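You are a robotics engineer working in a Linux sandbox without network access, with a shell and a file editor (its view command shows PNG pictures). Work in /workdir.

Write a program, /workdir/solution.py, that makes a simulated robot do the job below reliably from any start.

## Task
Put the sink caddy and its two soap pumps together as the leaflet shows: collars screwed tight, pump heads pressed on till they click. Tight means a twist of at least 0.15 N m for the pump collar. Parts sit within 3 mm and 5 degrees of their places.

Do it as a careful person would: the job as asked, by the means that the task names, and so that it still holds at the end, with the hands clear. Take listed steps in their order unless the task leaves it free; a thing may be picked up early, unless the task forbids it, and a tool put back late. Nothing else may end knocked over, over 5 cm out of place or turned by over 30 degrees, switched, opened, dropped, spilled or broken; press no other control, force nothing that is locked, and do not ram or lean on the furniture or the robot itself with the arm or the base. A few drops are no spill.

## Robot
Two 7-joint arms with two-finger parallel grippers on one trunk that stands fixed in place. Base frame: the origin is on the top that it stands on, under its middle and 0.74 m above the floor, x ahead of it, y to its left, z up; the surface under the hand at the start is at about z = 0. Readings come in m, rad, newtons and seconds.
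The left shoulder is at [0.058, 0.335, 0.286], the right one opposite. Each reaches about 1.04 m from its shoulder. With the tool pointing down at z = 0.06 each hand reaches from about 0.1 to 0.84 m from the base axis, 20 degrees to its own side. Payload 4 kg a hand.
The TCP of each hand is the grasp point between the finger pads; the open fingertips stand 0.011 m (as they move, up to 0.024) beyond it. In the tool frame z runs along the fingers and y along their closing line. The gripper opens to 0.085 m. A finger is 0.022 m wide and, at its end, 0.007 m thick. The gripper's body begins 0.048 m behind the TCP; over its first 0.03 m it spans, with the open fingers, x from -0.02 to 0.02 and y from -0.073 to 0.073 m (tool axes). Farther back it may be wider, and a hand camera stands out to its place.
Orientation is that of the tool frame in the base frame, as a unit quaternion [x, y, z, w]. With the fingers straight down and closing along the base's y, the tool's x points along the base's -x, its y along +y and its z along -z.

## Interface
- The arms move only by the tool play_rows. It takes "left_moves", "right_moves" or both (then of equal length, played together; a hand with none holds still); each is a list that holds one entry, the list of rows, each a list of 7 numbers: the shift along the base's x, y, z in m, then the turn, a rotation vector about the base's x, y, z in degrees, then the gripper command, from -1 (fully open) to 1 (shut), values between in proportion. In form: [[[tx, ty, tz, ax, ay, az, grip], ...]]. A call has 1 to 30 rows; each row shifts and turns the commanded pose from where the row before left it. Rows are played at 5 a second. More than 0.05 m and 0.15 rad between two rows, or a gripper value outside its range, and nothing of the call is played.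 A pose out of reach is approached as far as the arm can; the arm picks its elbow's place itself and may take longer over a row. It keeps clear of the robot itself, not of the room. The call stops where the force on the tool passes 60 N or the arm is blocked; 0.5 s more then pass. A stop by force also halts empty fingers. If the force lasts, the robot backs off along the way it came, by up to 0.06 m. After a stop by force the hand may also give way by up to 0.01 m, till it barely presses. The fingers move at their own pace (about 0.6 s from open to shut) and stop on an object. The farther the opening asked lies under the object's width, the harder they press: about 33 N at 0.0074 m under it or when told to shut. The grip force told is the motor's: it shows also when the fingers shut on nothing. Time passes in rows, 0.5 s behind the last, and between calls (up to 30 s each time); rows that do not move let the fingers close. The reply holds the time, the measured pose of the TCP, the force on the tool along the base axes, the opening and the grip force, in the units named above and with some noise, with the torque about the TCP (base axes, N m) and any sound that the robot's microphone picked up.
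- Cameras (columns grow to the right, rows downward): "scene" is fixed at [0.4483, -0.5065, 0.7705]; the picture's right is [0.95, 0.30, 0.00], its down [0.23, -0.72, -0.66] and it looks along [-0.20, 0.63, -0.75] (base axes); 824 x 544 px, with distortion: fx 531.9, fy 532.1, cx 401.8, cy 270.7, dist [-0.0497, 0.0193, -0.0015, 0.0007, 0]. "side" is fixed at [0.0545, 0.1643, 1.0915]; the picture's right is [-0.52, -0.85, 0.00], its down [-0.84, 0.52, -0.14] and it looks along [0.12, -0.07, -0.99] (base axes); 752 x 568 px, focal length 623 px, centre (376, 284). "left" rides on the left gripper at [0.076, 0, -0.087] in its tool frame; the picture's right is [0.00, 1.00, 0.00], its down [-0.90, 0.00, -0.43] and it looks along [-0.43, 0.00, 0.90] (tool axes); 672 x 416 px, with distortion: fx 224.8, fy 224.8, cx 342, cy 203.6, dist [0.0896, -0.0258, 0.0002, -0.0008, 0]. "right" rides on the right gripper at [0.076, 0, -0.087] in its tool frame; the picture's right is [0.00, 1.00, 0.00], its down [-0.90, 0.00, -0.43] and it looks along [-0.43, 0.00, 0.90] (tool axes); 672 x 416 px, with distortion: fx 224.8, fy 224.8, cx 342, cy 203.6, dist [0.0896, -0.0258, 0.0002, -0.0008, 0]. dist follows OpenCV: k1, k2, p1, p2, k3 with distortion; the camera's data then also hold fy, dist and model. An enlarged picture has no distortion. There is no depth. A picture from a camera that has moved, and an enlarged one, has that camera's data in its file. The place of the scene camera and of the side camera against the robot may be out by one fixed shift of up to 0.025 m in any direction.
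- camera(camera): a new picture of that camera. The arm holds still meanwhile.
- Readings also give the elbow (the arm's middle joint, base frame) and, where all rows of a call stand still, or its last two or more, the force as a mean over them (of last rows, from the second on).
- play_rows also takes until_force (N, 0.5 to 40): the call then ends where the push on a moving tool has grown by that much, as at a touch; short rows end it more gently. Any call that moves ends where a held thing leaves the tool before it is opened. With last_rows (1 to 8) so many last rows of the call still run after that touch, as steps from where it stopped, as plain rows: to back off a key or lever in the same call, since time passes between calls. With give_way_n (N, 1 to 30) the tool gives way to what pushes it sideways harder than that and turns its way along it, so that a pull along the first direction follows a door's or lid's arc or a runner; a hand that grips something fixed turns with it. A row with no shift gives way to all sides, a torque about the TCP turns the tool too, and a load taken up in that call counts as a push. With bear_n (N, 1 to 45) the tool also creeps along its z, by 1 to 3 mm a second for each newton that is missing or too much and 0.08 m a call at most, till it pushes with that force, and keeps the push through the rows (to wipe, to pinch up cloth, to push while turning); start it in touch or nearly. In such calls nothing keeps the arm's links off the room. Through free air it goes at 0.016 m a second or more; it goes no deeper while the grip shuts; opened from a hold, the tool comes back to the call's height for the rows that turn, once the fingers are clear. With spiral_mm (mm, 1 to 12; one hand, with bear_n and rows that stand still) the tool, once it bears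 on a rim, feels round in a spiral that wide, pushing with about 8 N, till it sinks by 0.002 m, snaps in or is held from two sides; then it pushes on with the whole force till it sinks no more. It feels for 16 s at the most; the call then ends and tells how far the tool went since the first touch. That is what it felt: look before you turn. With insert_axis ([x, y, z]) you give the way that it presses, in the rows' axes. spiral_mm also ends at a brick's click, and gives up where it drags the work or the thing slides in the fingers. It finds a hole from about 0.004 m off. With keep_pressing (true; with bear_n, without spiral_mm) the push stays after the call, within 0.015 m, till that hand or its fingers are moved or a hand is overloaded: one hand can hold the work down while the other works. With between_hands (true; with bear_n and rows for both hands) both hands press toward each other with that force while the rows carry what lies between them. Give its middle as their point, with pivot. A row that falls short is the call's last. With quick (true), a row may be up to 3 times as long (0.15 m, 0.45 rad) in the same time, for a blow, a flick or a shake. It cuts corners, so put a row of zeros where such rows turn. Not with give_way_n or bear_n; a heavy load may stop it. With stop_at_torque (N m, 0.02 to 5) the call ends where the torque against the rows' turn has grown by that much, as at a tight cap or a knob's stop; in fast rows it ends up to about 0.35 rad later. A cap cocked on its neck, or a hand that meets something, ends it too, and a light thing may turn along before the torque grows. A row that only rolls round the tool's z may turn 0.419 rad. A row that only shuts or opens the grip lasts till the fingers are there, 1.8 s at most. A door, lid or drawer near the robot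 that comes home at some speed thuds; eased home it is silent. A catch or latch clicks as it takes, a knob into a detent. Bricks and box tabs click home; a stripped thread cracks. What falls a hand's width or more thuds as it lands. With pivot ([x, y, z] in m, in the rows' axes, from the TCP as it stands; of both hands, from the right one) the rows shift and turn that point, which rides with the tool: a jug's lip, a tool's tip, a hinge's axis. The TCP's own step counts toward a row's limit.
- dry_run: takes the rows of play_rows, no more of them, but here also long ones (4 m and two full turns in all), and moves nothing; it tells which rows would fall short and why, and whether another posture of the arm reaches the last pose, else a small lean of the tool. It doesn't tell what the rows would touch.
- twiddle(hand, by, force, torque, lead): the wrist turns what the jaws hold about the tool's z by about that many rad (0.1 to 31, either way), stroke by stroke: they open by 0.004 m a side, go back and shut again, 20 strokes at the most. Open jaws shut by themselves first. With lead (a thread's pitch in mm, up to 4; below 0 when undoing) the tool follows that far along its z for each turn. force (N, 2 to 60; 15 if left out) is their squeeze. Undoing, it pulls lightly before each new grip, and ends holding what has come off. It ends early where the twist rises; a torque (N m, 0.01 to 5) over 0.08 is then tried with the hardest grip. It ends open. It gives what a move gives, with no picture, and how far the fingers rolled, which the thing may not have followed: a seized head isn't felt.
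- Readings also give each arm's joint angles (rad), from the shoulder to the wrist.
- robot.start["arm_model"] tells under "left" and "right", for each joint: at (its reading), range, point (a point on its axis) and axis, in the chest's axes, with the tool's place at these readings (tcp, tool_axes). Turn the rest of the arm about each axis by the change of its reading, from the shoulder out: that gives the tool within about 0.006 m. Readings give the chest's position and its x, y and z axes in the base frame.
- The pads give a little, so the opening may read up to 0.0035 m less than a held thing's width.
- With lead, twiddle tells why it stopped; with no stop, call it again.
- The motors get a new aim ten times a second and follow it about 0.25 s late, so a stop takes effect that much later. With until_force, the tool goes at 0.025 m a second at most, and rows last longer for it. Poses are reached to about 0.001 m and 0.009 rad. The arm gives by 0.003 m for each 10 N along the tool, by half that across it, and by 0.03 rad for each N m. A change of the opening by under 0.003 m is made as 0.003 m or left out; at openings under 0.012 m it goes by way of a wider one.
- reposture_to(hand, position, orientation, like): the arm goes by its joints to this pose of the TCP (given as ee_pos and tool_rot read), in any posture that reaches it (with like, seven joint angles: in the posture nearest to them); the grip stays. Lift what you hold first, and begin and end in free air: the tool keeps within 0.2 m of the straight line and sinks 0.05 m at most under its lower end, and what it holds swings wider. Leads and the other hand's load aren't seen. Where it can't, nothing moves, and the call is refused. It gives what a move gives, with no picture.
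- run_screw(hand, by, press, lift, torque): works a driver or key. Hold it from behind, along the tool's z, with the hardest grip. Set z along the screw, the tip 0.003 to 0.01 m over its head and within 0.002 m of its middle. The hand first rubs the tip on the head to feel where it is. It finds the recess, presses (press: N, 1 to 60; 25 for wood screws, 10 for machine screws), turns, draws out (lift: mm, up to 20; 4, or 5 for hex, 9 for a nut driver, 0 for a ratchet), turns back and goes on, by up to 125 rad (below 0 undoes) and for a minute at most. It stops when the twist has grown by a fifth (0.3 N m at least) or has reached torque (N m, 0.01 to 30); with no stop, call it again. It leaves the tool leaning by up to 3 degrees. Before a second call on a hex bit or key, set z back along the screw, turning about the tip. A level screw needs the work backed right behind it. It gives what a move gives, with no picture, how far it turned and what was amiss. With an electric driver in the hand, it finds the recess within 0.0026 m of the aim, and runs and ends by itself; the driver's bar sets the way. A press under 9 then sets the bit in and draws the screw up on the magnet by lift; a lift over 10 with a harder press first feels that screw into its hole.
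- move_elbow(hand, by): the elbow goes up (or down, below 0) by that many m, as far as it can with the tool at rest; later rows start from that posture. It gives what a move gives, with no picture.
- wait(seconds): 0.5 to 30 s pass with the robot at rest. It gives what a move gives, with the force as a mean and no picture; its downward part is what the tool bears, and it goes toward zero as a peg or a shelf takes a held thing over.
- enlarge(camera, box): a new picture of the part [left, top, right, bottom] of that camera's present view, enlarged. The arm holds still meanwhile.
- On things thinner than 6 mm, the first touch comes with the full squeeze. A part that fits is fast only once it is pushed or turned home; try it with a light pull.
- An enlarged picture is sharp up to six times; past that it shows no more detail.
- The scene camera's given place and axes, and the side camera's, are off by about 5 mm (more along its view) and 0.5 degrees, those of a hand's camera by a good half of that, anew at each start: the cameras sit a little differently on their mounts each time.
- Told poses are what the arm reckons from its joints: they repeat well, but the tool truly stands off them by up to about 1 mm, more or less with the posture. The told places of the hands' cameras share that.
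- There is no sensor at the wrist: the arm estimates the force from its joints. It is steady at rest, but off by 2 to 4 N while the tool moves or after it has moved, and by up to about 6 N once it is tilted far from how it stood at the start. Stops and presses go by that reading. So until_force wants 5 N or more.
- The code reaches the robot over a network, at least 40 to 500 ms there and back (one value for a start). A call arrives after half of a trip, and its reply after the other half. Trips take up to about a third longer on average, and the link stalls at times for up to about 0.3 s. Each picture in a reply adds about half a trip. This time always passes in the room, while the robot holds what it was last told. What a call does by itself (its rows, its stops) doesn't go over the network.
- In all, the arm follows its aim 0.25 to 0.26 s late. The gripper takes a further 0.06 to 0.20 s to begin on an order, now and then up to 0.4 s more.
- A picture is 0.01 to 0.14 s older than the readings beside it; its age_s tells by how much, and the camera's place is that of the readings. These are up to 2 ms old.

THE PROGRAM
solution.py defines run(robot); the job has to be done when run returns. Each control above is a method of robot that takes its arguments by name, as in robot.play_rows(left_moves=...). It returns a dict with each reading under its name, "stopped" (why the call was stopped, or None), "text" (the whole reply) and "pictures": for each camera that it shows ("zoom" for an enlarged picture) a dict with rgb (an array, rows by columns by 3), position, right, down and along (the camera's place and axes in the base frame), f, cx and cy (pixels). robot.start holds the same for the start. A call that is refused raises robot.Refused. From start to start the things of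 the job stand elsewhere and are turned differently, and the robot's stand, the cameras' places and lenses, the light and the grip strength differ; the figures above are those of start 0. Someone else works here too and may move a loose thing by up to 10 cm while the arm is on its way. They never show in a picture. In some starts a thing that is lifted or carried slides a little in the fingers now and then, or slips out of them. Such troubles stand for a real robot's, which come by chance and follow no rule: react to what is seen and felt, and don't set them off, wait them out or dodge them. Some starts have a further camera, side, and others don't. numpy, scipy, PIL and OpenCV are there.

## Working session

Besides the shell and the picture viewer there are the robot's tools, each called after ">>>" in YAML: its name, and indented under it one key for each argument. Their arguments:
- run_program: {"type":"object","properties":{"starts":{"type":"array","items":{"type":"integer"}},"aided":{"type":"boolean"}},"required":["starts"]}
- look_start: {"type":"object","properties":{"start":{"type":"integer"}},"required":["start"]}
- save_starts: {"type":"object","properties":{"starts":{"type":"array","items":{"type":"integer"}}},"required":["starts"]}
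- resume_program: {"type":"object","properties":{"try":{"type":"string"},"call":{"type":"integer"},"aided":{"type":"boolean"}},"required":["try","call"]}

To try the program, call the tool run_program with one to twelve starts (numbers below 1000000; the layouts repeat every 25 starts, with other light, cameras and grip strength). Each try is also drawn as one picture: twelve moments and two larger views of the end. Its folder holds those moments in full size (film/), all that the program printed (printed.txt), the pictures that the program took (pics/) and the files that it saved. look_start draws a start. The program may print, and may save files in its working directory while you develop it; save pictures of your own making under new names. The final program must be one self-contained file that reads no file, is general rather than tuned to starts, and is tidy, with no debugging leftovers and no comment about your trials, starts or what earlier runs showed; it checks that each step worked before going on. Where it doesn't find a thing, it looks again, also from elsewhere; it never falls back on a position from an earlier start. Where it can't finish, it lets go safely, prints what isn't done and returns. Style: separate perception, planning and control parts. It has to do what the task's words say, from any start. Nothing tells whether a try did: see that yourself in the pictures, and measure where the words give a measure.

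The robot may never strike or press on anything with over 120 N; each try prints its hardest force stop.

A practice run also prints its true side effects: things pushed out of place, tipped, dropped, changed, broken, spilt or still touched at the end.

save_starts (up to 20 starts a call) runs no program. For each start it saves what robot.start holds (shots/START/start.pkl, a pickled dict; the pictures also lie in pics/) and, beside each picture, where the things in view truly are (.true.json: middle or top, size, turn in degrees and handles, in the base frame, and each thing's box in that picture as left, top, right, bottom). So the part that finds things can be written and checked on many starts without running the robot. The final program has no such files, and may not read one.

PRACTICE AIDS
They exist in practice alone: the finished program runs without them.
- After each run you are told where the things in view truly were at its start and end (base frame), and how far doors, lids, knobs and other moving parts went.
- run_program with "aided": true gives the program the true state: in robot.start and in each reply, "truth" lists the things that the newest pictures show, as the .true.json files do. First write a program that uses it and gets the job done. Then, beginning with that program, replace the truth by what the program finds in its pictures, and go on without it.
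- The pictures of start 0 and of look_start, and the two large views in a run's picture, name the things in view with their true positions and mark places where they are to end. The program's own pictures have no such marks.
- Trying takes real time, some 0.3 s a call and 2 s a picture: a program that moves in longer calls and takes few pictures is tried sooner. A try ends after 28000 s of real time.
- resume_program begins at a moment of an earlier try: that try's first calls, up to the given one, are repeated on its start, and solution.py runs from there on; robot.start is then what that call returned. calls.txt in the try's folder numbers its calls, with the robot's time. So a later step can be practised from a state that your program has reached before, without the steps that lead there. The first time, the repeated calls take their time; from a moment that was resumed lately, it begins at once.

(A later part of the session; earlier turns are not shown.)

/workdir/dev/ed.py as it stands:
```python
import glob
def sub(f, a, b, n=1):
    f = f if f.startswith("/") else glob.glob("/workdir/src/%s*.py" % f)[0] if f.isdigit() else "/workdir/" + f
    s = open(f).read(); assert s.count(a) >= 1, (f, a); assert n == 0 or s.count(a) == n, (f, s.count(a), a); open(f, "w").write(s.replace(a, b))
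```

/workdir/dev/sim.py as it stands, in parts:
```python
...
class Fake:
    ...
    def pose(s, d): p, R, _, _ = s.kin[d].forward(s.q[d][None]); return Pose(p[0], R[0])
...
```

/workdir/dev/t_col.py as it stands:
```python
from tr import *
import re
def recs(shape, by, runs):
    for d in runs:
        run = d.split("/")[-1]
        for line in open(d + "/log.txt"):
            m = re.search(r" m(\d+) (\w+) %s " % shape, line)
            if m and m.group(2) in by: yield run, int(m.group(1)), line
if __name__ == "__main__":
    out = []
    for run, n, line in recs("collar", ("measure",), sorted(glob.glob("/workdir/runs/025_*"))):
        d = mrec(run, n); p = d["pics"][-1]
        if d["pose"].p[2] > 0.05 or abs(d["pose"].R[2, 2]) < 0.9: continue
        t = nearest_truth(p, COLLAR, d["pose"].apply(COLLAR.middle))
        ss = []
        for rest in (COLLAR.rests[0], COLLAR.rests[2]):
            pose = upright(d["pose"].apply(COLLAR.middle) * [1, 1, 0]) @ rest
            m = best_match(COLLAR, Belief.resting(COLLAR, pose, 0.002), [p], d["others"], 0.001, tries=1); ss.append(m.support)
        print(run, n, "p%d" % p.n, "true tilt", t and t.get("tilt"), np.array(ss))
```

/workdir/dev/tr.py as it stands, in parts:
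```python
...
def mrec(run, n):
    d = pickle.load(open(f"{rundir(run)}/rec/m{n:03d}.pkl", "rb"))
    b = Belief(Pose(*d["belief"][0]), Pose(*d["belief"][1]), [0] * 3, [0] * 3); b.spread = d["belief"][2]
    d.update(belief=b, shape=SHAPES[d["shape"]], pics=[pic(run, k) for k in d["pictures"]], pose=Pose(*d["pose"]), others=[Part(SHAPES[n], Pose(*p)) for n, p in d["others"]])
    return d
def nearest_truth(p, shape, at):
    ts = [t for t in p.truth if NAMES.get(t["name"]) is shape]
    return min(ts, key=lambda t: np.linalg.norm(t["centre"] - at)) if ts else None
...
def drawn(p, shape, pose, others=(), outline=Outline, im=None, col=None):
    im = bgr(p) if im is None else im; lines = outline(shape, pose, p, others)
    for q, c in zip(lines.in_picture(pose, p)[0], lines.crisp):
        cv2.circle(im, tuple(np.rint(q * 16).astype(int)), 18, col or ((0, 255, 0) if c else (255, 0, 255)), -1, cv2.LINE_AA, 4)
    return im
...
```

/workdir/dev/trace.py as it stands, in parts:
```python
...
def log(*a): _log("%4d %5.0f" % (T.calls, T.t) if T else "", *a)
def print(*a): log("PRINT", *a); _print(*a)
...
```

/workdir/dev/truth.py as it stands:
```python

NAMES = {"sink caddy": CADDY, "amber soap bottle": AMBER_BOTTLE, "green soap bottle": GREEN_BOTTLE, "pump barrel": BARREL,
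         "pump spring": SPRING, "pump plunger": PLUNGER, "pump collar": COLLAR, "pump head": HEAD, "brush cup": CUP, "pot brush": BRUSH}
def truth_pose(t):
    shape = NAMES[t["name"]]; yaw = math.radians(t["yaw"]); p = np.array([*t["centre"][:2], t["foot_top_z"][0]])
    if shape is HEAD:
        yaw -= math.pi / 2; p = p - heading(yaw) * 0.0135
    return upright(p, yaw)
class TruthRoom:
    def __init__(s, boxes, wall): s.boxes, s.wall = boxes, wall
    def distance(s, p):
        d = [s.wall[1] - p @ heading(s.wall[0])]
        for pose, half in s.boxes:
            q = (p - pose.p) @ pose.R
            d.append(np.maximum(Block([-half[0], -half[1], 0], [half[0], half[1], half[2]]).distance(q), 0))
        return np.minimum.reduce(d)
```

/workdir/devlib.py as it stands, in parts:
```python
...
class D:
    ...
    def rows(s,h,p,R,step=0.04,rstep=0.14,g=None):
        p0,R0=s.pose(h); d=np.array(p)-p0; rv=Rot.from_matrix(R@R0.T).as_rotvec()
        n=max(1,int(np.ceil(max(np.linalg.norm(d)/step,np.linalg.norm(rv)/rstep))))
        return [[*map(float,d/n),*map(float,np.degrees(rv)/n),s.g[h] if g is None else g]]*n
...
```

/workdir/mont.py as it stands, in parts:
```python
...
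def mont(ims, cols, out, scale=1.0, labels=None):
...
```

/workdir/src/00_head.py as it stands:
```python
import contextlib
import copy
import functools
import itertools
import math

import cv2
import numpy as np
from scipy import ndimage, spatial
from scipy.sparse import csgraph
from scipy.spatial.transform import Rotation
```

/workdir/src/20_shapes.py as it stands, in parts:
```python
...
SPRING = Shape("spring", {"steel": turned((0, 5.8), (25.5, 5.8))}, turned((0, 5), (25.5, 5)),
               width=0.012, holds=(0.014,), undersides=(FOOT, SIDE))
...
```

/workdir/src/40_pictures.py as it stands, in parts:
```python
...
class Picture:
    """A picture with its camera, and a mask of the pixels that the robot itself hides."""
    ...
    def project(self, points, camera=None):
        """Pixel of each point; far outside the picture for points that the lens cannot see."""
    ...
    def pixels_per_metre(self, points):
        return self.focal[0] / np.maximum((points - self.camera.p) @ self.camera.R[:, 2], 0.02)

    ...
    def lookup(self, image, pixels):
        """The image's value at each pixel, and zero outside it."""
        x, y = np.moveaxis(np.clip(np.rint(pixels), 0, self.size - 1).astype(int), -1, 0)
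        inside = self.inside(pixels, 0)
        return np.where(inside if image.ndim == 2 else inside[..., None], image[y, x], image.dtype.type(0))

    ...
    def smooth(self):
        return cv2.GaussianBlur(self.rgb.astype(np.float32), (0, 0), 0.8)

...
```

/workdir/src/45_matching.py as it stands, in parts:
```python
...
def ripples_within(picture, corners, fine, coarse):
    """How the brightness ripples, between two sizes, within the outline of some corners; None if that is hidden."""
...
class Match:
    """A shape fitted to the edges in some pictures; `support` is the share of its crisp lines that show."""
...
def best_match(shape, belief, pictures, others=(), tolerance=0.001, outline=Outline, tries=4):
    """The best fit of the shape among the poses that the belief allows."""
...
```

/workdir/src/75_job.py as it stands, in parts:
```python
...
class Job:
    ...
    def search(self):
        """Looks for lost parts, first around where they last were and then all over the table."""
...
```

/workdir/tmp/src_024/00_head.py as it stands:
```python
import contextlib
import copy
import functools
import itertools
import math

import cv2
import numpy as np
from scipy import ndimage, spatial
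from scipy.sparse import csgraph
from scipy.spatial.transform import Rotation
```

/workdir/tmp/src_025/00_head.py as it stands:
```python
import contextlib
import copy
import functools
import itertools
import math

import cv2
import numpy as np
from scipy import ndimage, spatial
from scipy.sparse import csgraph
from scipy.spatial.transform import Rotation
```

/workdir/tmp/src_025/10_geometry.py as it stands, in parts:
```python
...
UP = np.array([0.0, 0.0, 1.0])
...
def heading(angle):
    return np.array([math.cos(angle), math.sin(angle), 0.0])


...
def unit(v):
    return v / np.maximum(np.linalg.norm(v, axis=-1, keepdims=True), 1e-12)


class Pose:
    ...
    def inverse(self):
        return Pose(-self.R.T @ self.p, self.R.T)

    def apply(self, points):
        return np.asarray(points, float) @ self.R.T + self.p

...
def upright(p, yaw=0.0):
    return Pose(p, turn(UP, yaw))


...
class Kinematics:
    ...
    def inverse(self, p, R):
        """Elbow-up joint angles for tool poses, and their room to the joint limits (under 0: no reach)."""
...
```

View /workdir/tmp/m1.png

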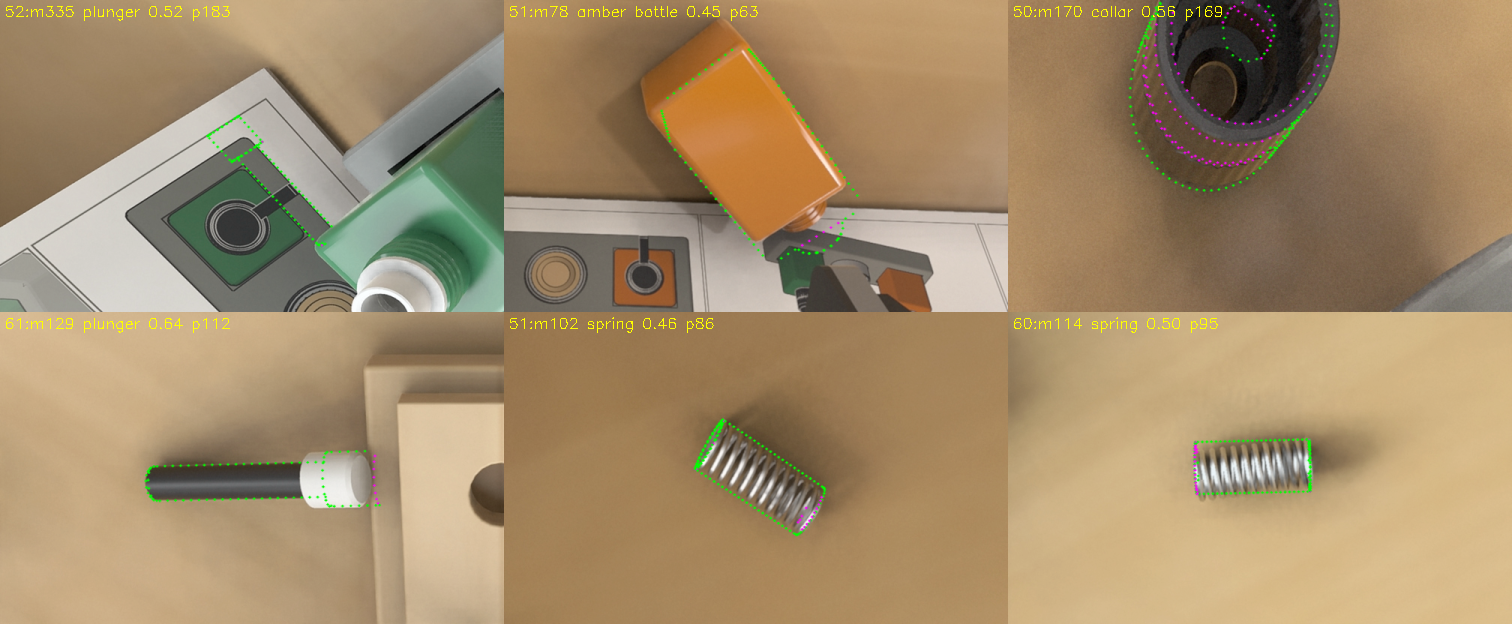

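```bash
cd /workdir; python3 - <<'EOF'
import sys; sys.path.insert(0, "/workdir/dev")
from ed import sub
sub("47", '''        for along in (-0.018, 0.0, 0.018):
            yield upright(spot + along * pose.R[:, 2] * [1, 1, 0], math.pi) @ upright(-spot) @ pose
''', '''        for along, yaw in itertools.product((-0.018, 0.0, 0.018), (0, math.pi)):
            yield upright(spot + along * pose.R[:, 2] * [1, 1, 0], yaw) @ upright(-spot) @ pose
''')
sub("47", "and a long one end for end.", "and a long one farther along or end for end.")
EOF
cat > dev/t_f5.py <<'EOF'
from t_col import *
runs = sorted(glob.glob("/workdir/runs/02[45]_*")); T, F = [], []
for run, n, line in recs("spring", ("bear_out", "measure"), runs):
    if float(re.search(r"\['([0-9.]+)", line).group(1)) < 0.3: continue
    d = mrec(run, n); p = d["pics"][-1]; mid = d["pose"].apply(SPRING.middle); t = nearest_truth(p, SPRING, mid)
    err = np.linalg.norm(t["centre"] - mid) if t else 9
    m = Match(SPRING, d["belief"], [p], d["others"], 0.001, np.r_[(d["belief"].frame.inverse() @ d["pose"] @ d["belief"].pose.inverse() @ d["belief"].frame).p, Rotation.from_matrix((d["belief"].frame.inverse() @ d["pose"] @ d["belief"].pose.inverse() @ d["belief"].frame).R).as_rotvec()])
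    r = ripples_within(p, m.pose.apply(SPRING.hulls[0]), .0003, .0015)
    (T if err < 0.004 else F).append(((d["support"], m.support, 0 if r is None else np.median(r), d["pose"].R[2, 2], err), run, n, d["by"]))
np.set_printoptions(precision=3)
for by in ("bear_out", "measure"):
    for lying in (0, 1):
        v = [r[0] for r in T if r[3] == by and (abs(r[0][3]) < 0.5) == lying]; print(by, lying, len(v), *np.percentile(v, [0, 10, 50], axis=0)[:, :3])
for r in sorted([r for r in F if r[0][2] > 0.036 and r[3] == "bear_out"], key=lambda r: -r[0][1])[:12]: print("F", np.array(r[0]), r[1:3])
EOF
cd dev; python3 t_f5.py
```

```text
bear_out 0 52 [0.472 0.515 0.045] [0.576 0.572 0.055] [0.673 0.677 0.074]
bear_out 1 6 [0.349 0.269 0.125] [0.359 0.343 0.126] [0.478 0.473 0.151]
measure 0 107 [0.55  0.488 0.043] [0.612 0.588 0.051] [0.695 0.709 0.065]
measure 1 3 [0.459 0.43  0.181] [0.46  0.435 0.182] [0.467 0.456 0.183]
F [ 0.646  0.652  0.114 -0.015  0.013] ('025_start54', 191)
F [0.611 0.645 0.099 1.    0.004] ('024_start33', 27)
F [ 0.466  0.483  0.045 -0.013  0.382] ('025_start60', 126)
F [0.472 0.465 0.077 0.004 0.011] ('024_start31', 95)
F [ 0.39   0.442  0.211 -0.014  0.162] ('025_start51', 103)
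F [ 0.353  0.434  0.084 -0.004  0.161] ('025_start51', 107)
F [0.342 0.408 0.052 0.001 0.531] ('025_start57', 120)
F [0.355 0.403 0.043 1.    0.503] ('024_start0', 44)
F [0.497 0.389 0.051 1.    0.457] ('024_start26', 49)
F [0.485 0.379 0.044 1.    0.446] ('024_start26', 50)
F [0.433 0.373 0.055 0.    0.736] ('024_start31', 90)
F [ 0.356  0.361  0.052 -0.002  0.56 ] ('024_start31', 82)
```

```bash
cd /workdir; cat > dev/t_f6.py <<'EOF'
from t_col import *
import copy
def coarser(p, f):
    q = Picture.__new__(Picture); q.rgb = cv2.resize(p.rgb, None, fx=f, fy=f, interpolation=cv2.INTER_AREA); q.size = np.array(q.rgb.shape[1::-1]); s = q.size / p.size
    q.hidden = cv2.resize(p.hidden.astype(np.uint8), tuple(q.size), interpolation=cv2.INTER_NEAREST) > 0; q.camera, q.distortion = p.camera, p.distortion
    q.focal, q.centre = p.focal * s, (p.centre + 0.5) * s - 0.5; return q
runs = sorted(glob.glob("/workdir/runs/02[45]_*")); k = 0; ims = []; labels = []
for run, n, line in recs("spring", ("bear_out", "measure"), runs):
    if float(re.search(r"\['([0-9.]+)", line).group(1)) < 0.33: continue
    d = mrec(run, n); p = d["pics"][-1]; mid = d["pose"].apply(SPRING.middle); t = nearest_truth(p, SPRING, mid)
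    err = np.linalg.norm(t["centre"] - mid) if t else 9; r = ripples_within(p, d["pose"].apply(SPRING.hulls[0]), .0003, .0015); r = 0 if r is None else np.median(r)
    lying = abs(d["pose"].R[2, 2]) < 0.5; k += 1
    if r < 0.036 or (not lying and err < 0.005 and k % 25): continue
    dens = p.pixels_per_metre(mid); out = []
    for want in (dens, 2500, 1700, 1200):
        m = best_match(SPRING, d["belief"], [coarser(p, min(1, want / dens))], d["others"], 0.0012); out.append("%.2f/%.1f" % (m.support, 1000 * np.linalg.norm(t["centre"] - m.pose.apply(SPRING.middle)) if err < 0.02 else -1))
    print(run, n, d["by"][:4], "lying" if lying else "stand", "err %3.0f" % min(999, 1000 * err), "ripple %.3f" % r, "dens %.1f" % (dens / 1000), *out)
    if err > 0.02 and r > 0.08: ims.append(drawn(p, SPRING, d["pose"])); labels.append("%s %d" % (run, n))
mont(ims, 3, "/workdir/tmp/m1.png", 0.6, labels)
EOF
cd dev; python3 t_f6.py
```

```text
024_start0 44 bear stand err 503 ripple 0.043 dens 2.8 0.40/-1.0 0.39/-1.0 0.38/-1.0 0.33/-1.0
024_start26 49 bear stand err 457 ripple 0.050 dens 4.3 0.39/-1.0 0.35/-1.0 0.40/-1.0 0.39/-1.0
024_start26 50 bear stand err 446 ripple 0.045 dens 4.3 0.37/-1.0 0.39/-1.0 0.48/-1.0 0.51/-1.0
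024_start27 94 meas stand err   2 ripple 0.065 dens 9.8 0.79/1.1 0.74/1.4 0.64/1.5 0.60/1.5
024_start31 16 bear stand err   1 ripple 0.081 dens 5.5 0.71/0.8 0.69/0.9 0.64/1.2 0.68/1.4
024_start31 79 bear lying err 139 ripple 0.058 dens 4.1 0.32/-1.0 0.29/-1.0 0.33/-1.0 0.58/-1.0
024_start31 82 bear lying err 560 ripple 0.052 dens 2.9 0.36/-1.0 0.33/-1.0 0.30/-1.0 0.33/-1.0
024_start31 83 bear lying err 561 ripple 0.077 dens 2.8 0.32/-1.0 0.29/-1.0 0.31/-1.0 0.30/-1.0
024_start31 84 bear lying err 161 ripple 0.048 dens 3.9 0.33/-1.0 0.31/-1.0 0.34/-1.0 0.35/-1.0
024_start31 85 bear lying err 550 ripple 0.089 dens 2.8 0.38/-1.0 0.32/-1.0 0.37/-1.0 0.52/-1.0
024_start31 86 bear lying err 621 ripple 0.042 dens 2.7 0.36/-1.0 0.33/-1.0 0.33/-1.0 0.34/-1.0
024_start31 87 bear lying err 622 ripple 0.063 dens 3.2 0.32/-1.0 0.30/-1.0 0.27/-1.0 0.26/-1.0
024_start31 89 bear lying err 561 ripple 0.081 dens 3.3 0.36/-1.0 0.30/-1.0 0.27/-1.0 0.35/-1.0
024_start31 90 bear lying err 736 ripple 0.055 dens 3.9 0.37/-1.0 0.36/-1.0 0.38/-1.0 0.32/-1.0
024_start31 91 bear lying err 556 ripple 0.059 dens 4.1 0.25/-1.0 0.22/-1.0 0.26/-1.0 0.23/-1.0
024_start31 92 bear lying err 618 ripple 0.052 dens 4.0 0.28/-1.0 0.29/-1.0 0.20/-1.0 0.21/-1.0
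024_start31 95 bear lying err  11 ripple 0.077 dens 4.7 0.47/11.3 0.49/11.2 0.49/8.7 0.50/8.9
024_start32 33 bear stand err   1 ripple 0.058 dens 4.0 0.68/1.3 0.65/1.2 0.67/1.5 0.62/1.4
024_start36 36 bear stand err 476 ripple 0.092 dens 4.4 0.26/-1.0 0.21/-1.0 0.32/-1.0 0.32/-1.0
025_start51 28 bear stand err 305 ripple 0.046 dens 4.5 0.35/-1.0 0.37/-1.0 0.39/-1.0 0.32/-1.0
025_start51 101 meas stand err   0 ripple 0.055 dens 9.5 0.73/0.5 0.61/0.3 0.49/0.7 0.45/0.5
025_start51 102 bear lying err   1 ripple 0.166 dens 6.2 0.42/0.7 0.43/0.8 0.57/2.1 0.56/2.2
025_start51 103 bear lying err 162 ripple 0.211 dens 6.0 0.44/-1.0 0.43/-1.0 0.41/-1.0 0.39/-1.0
025_start51 104 bear stand err  11 ripple 0.089 dens 6.8 0.30/10.6 0.33/10.1 0.30/9.8 0.29/10.6
025_start51 106 bear lying err   1 ripple 0.150 dens 3.8 0.33/1.5 0.44/2.0 0.42/2.8 0.42/3.2
025_start51 107 bear lying err 161 ripple 0.084 dens 3.6 0.43/-1.0 0.42/-1.0 0.40/-1.0 0.40/-1.0
025_start51 109 bear stand err   7 ripple 0.132 dens 3.9 0.30/10.5 0.34/7.5 0.35/11.3 0.31/11.4
025_start52 95 bear lying err 128 ripple 0.063 dens 4.2 0.26/-1.0 0.34/-1.0 0.26/-1.0 0.33/-1.0
025_start53 78 bear stand err   2 ripple 0.063 dens 3.1 0.74/2.0 0.68/2.0 0.58/2.2 0.53/2.2
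025_start54 191 bear lying err  13 ripple 0.114 dens 4.9 0.67/12.9 0.61/12.8 0.61/12.3 0.62/11.9
025_start56 17 bear stand err   1 ripple 0.086 dens 6.0 0.71/0.9 0.67/0.8 0.66/0.6 0.69/0.6
025_start56 19 bear stand err 480 ripple 0.040 dens 5.6 0.33/-1.0 0.33/-1.0 0.33/-1.0 0.35/-1.0
025_start57 74 bear stand err 999 ripple 0.084 dens 5.0 0.31/-1.0 0.29/-1.0 0.25/-1.0 0.28/-1.0
025_start57 120 bear lying err 531 ripple 0.051 dens 4.2 0.41/-1.0 0.46/-1.0 0.47/-1.0 0.38/-1.0
025_start57 128 bear lying err 375 ripple 0.091 dens 4.6 0.29/-1.0 0.32/-1.0 0.30/-1.0 0.34/-1.0
025_start58 68 bear stand err 999 ripple 0.078 dens 4.9 0.27/-1.0 0.34/-1.0 0.32/-1.0 0.26/-1.0
025_start58 76 bear stand err   1 ripple 0.057 dens 3.8 0.60/0.9 0.59/0.8 0.60/0.4 0.62/0.6
025_start60 114 bear lying err   1 ripple 0.154 dens 5.9 0.49/1.3 0.75/1.9 0.62/1.6 0.52/1.7
025_start60 115 bear stand err  12 ripple 0.097 dens 6.1 0.29/8.2 0.32/10.8 0.25/11.2 0.26/10.5
025_start60 116 bear stand err   9 ripple 0.098 dens 6.1 0.32/9.0 0.30/8.0 0.22/8.6 0.17/11.0
025_start60 118 bear stand err  10 ripple 0.095 dens 3.8 0.34/10.2 0.30/8.6 0.31/8.6 0.23/12.4
025_start60 120 bear lying err   2 ripple 0.151 dens 3.8 0.54/2.2 0.54/2.2 0.50/1.6 0.51/1.7
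025_start60 121 bear stand err   9 ripple 0.106 dens 3.9 0.33/9.3 0.36/7.2 0.32/8.2 0.28/20.8
025_start60 122 bear stand err   9 ripple 0.127 dens 3.9 0.30/7.6 0.32/7.6 0.32/10.0 0.26/8.2
025_start60 124 bear lying err   2 ripple 0.126 dens 3.7 0.46/2.2 0.25/5.2 0.22/7.8 0.14/6.0
025_start60 126 bear lying err 382 ripple 0.044 dens 4.5 0.48/-1.0 0.44/-1.0 0.47/-1.0 0.52/-1.0
025_start60 134 bear lying err   1 ripple 0.126 dens 3.5 0.65/0.9 0.68/1.0 0.54/1.1 0.53/2.9
025_start60 139 meas lying err   1 ripple 0.194 dens 5.9 0.40/1.1 0.51/0.6 0.50/0.5 0.53/0.8
025_start60 140 meas lying err   1 ripple 0.181 dens 9.0 0.44/0.7 0.61/0.4 0.63/0.5 0.60/0.8
025_start60 141 meas lying err   1 ripple 0.183 dens 9.0 0.44/0.7 0.60/0.4 0.63/0.5 0.60/0.8
025_start61 109 bear lying err 776 ripple 0.072 dens 5.6 0.30/-1.0 0.37/-1.0 0.39/-1.0 0.37/-1.0
025_start61 110 bear lying err 839 ripple 0.075 dens 5.6 0.31/-1.0 0.34/-1.0 0.37/-1.0 0.36/-1.0
025_start61 113 bear lying err 834 ripple 0.059 dens 4.6 0.24/-1.0 0.23/-1.0 0.24/-1.0 0.26/-1.0
025_start61 114 bear lying err 896 ripple 0.062 dens 4.9 0.25/-1.0 0.28/-1.0 0.29/-1.0 0.30/-1.0
025_start61 117 bear lying err 772 ripple 0.061 dens 4.5 0.19/-1.0 0.23/-1.0 0.24/-1.0 0.29/-1.0
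025_start61 121 bear lying err 299 ripple 0.042 dens 3.1 0.23/-1.0 0.24/-1.0 0.25/-1.0 0.25/-1.0
025_start61 122 bear lying err 384 ripple 0.045 dens 3.3 0.21/-1.0 0.19/-1.0 0.20/-1.0 0.18/-1.0
025_start61 124 bear lying err 629 ripple 0.059 dens 4.3 0.27/-1.0 0.32/-1.0 0.28/-1.0 0.28/-1.0
```

View /workdir/tmp/m1.png

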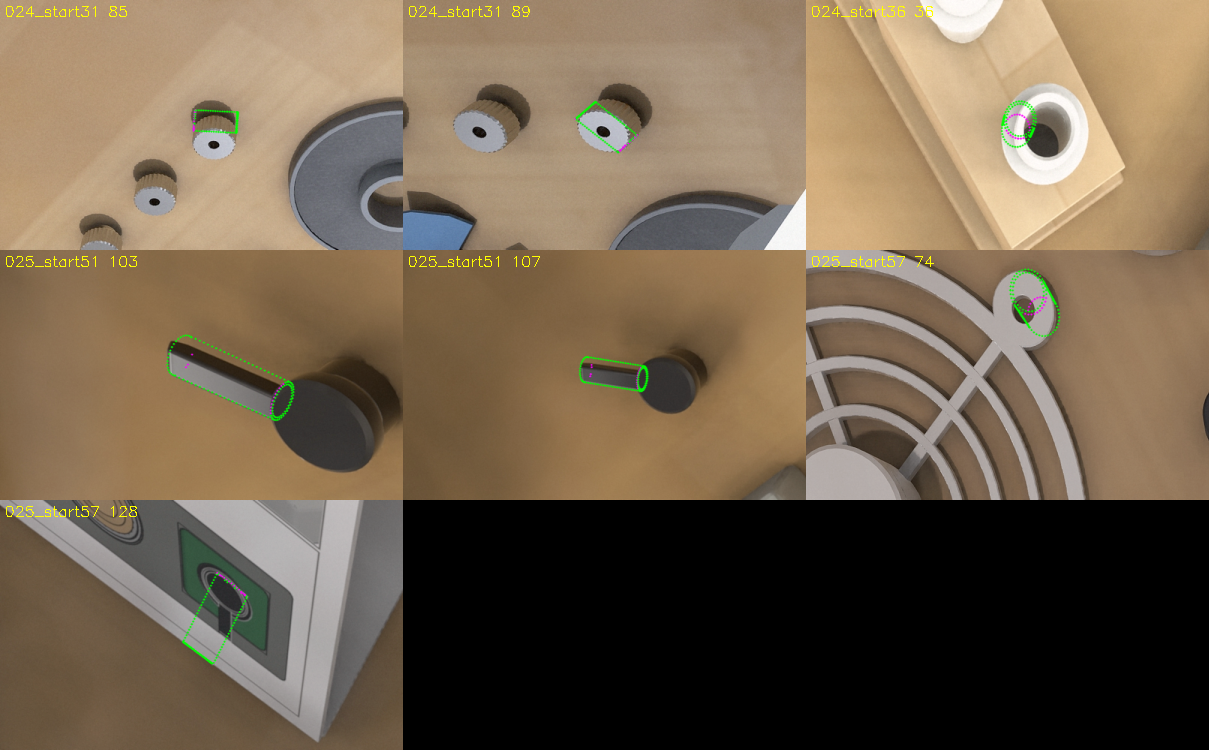

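```bash
cd /workdir; cat > dev/t_f7.py <<'EOF'
from t_col import *
def spectrum(p, pose, periods):
    z = np.arange(0.003, 0.0226, 0.00025); eye = pose.inverse().apply(p.camera.p); a = math.atan2(eye[1], eye[0])
    pts = np.array([[0.0055 * heading(a + s) + UP * h for h in z] for s in (-0.4, 0, 0.4)])
    light = np.log(p.lookup(p.smooth.mean(-1), p.project(pose.apply(pts))) + 10); light -= light.mean(1, keepdims=True)
    w = np.hanning(len(z)); w /= w.sum()
    return np.abs((light * w) @ np.exp(2j * math.pi * z[:, None] / periods)).mean(0), light.std(1).mean()
runs = sorted(glob.glob("/workdir/runs/02[45]_*")); rows = []; periods = np.arange(0.0018, 0.0036, 0.0001)
for run, n, line in recs("spring", ("bear_out", "measure"), runs):
    if float(re.search(r"\['([0-9.]+)", line).group(1)) < 0.25: continue
    d = mrec(run, n); p = d["pics"][-1]; mid = d["pose"].apply(SPRING.middle); t = nearest_truth(p, SPRING, mid)
    err = np.linalg.norm(t["centre"] - mid) if t else 9; lying = abs(d["pose"].R[2, 2]) < 0.5
    s, sd = spectrum(p, d["pose"], periods); rows.append((lying, err < 0.004, s, sd, err, run, n, d["support"], math.degrees(math.acos(abs(unit(p.camera.p - mid) @ d["pose"].R[:, 2])))))
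np.set_printoptions(precision=3)
for r in rows:
    if r[0] and r[1]: print("lying", r[5:7], "peak at %.1f amp %.3f sd %.2f angle %.0f" % (1000 * periods[r[2].argmax()], r[2].max(), r[3], r[8]))
band = (periods > 0.00215) & (periods < 0.00275)
print("standing", np.percentile([r[2][band].max() for r in rows if not r[0] and r[1]], [0, 5, 25, 50]))
for r in sorted([r for r in rows if not r[1]], key=lambda r: -r[2][band].max())[:12]: print("F", r[0], r[5:8], "amp %.3f sd %.2f err %.3f" % (r[2][band].max(), r[3], r[4]))
print(sum(not r[1] for r in rows))
EOF
cd dev; python3 t_f7.py
```

```text
lying ('025_start51', 102) peak at 2.4 amp 0.256 sd 0.39 angle 81
lying ('025_start51', 106) peak at 2.4 amp 0.216 sd 0.34 angle 88
lying ('025_start60', 114) peak at 2.4 amp 0.180 sd 0.36 angle 89
lying ('025_start60', 120) peak at 2.4 amp 0.234 sd 0.37 angle 86
lying ('025_start60', 124) peak at 2.4 amp 0.144 sd 0.28 angle 78
lying ('025_start60', 134) peak at 2.4 amp 0.176 sd 0.28 angle 68
lying ('025_start60', 139) peak at 2.4 amp 0.301 sd 0.47 angle 82
lying ('025_start60', 140) peak at 2.4 amp 0.217 sd 0.42 angle 76
lying ('025_start60', 141) peak at 2.4 amp 0.215 sd 0.43 angle 77
standing [0.    0.002 0.013 0.027]
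F False ('024_start33', 27, np.float64(0.6109510819046624)) amp 0.109 sd 0.28 err 0.004
F True ('025_start54', 191, np.float64(0.6464105418585627)) amp 0.090 sd 0.28 err 0.013
F True ('024_start31', 91, np.float64(0.3840156617052628)) amp 0.068 sd 0.58 err 0.556
F True ('024_start31', 76, np.float64(0.3205267237479174)) amp 0.063 sd 0.27 err 0.345
F True ('024_start31', 73, np.float64(0.263403316682977)) amp 0.059 sd 0.35 err 0.297
F True ('025_start61', 113, np.float64(0.34405510564899805)) amp 0.055 sd 0.47 err 0.834
F True ('024_start31', 92, np.float64(0.3808591531991769)) amp 0.045 sd 0.47 err 0.618
F True ('024_start31', 89, np.float64(0.41558661462138624)) amp 0.044 sd 0.35 err 0.561
F True ('025_start61', 117, np.float64(0.33414589711219467)) amp 0.042 sd 0.68 err 0.772
F True ('025_start51', 120, np.float64(0.5854192737513246)) amp 0.042 sd 0.33 err 0.316
F True ('025_start57', 125, np.float64(0.3056830194147186)) amp 0.040 sd 0.51 err 0.538
F True ('025_start57', 124, np.float64(0.3061548340890982)) amp 0.039 sd 0.53 err 0.553
162
```

```bash
cd /workdir; wc -l src/*.py; cat mk.sh; ls dev
```

```text
    13 src/00_head.py
   157 src/10_geometry.py
   263 src/20_shapes.py
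   108 src/30_world.py
   235 src/40_pictures.py
   269 src/45_matching.py
   167 src/47_search.py
   215 src/50_eyes.py
   457 src/60_planning.py
   176 src/62_leaflet.py
    63 src/65_views.py
   156 src/70_control.py
   287 src/73_handling.py
   260 src/75_job.py
  2826 total
#!/bin/bash
cat src/00_head.py dev/log.py src/[1-7]*.py dev/truth.py "$@" > solution.py
chroma.py
collect.py
drop.py
ed.py
fmt.sh
index.py
job1.py
log.py
m1.py
m2.py
mkrooms.py
mon.sh
offline.py
rec.py
rw.py
sim.py
sim_map.py
sim_rest.py
sim_why.py
t_acc.py
t_acc2.py
t_b.py
t_bar.py
t_bear.py
t_col.py
t_col2.py
t_conf.py
t_conf2.py
t_cup.py
t_dbg.py
t_dbg2.py
t_dbg3.py
t_dims.py
t_f1.py
t_f2.py
t_f3.py
t_f4.py
t_f5.py
t_f6.py
t_f7.py
t_find.py
t_find2.py
t_find3.py
t_grip.py
t_held.py
t_lean.py
t_lean2.py
t_lean3.py
t_mask.py
t_outline.py
t_over.py
t_pads.py
t_riv.py
t_room.py
t_scan.py
t_seed.py
t_site.py
t_st.py
t_ver.py
t_wide.py
tr.py
trace.py
truth.py
v.py
vis.py
wides.py
x1.py
x_rep.py
```

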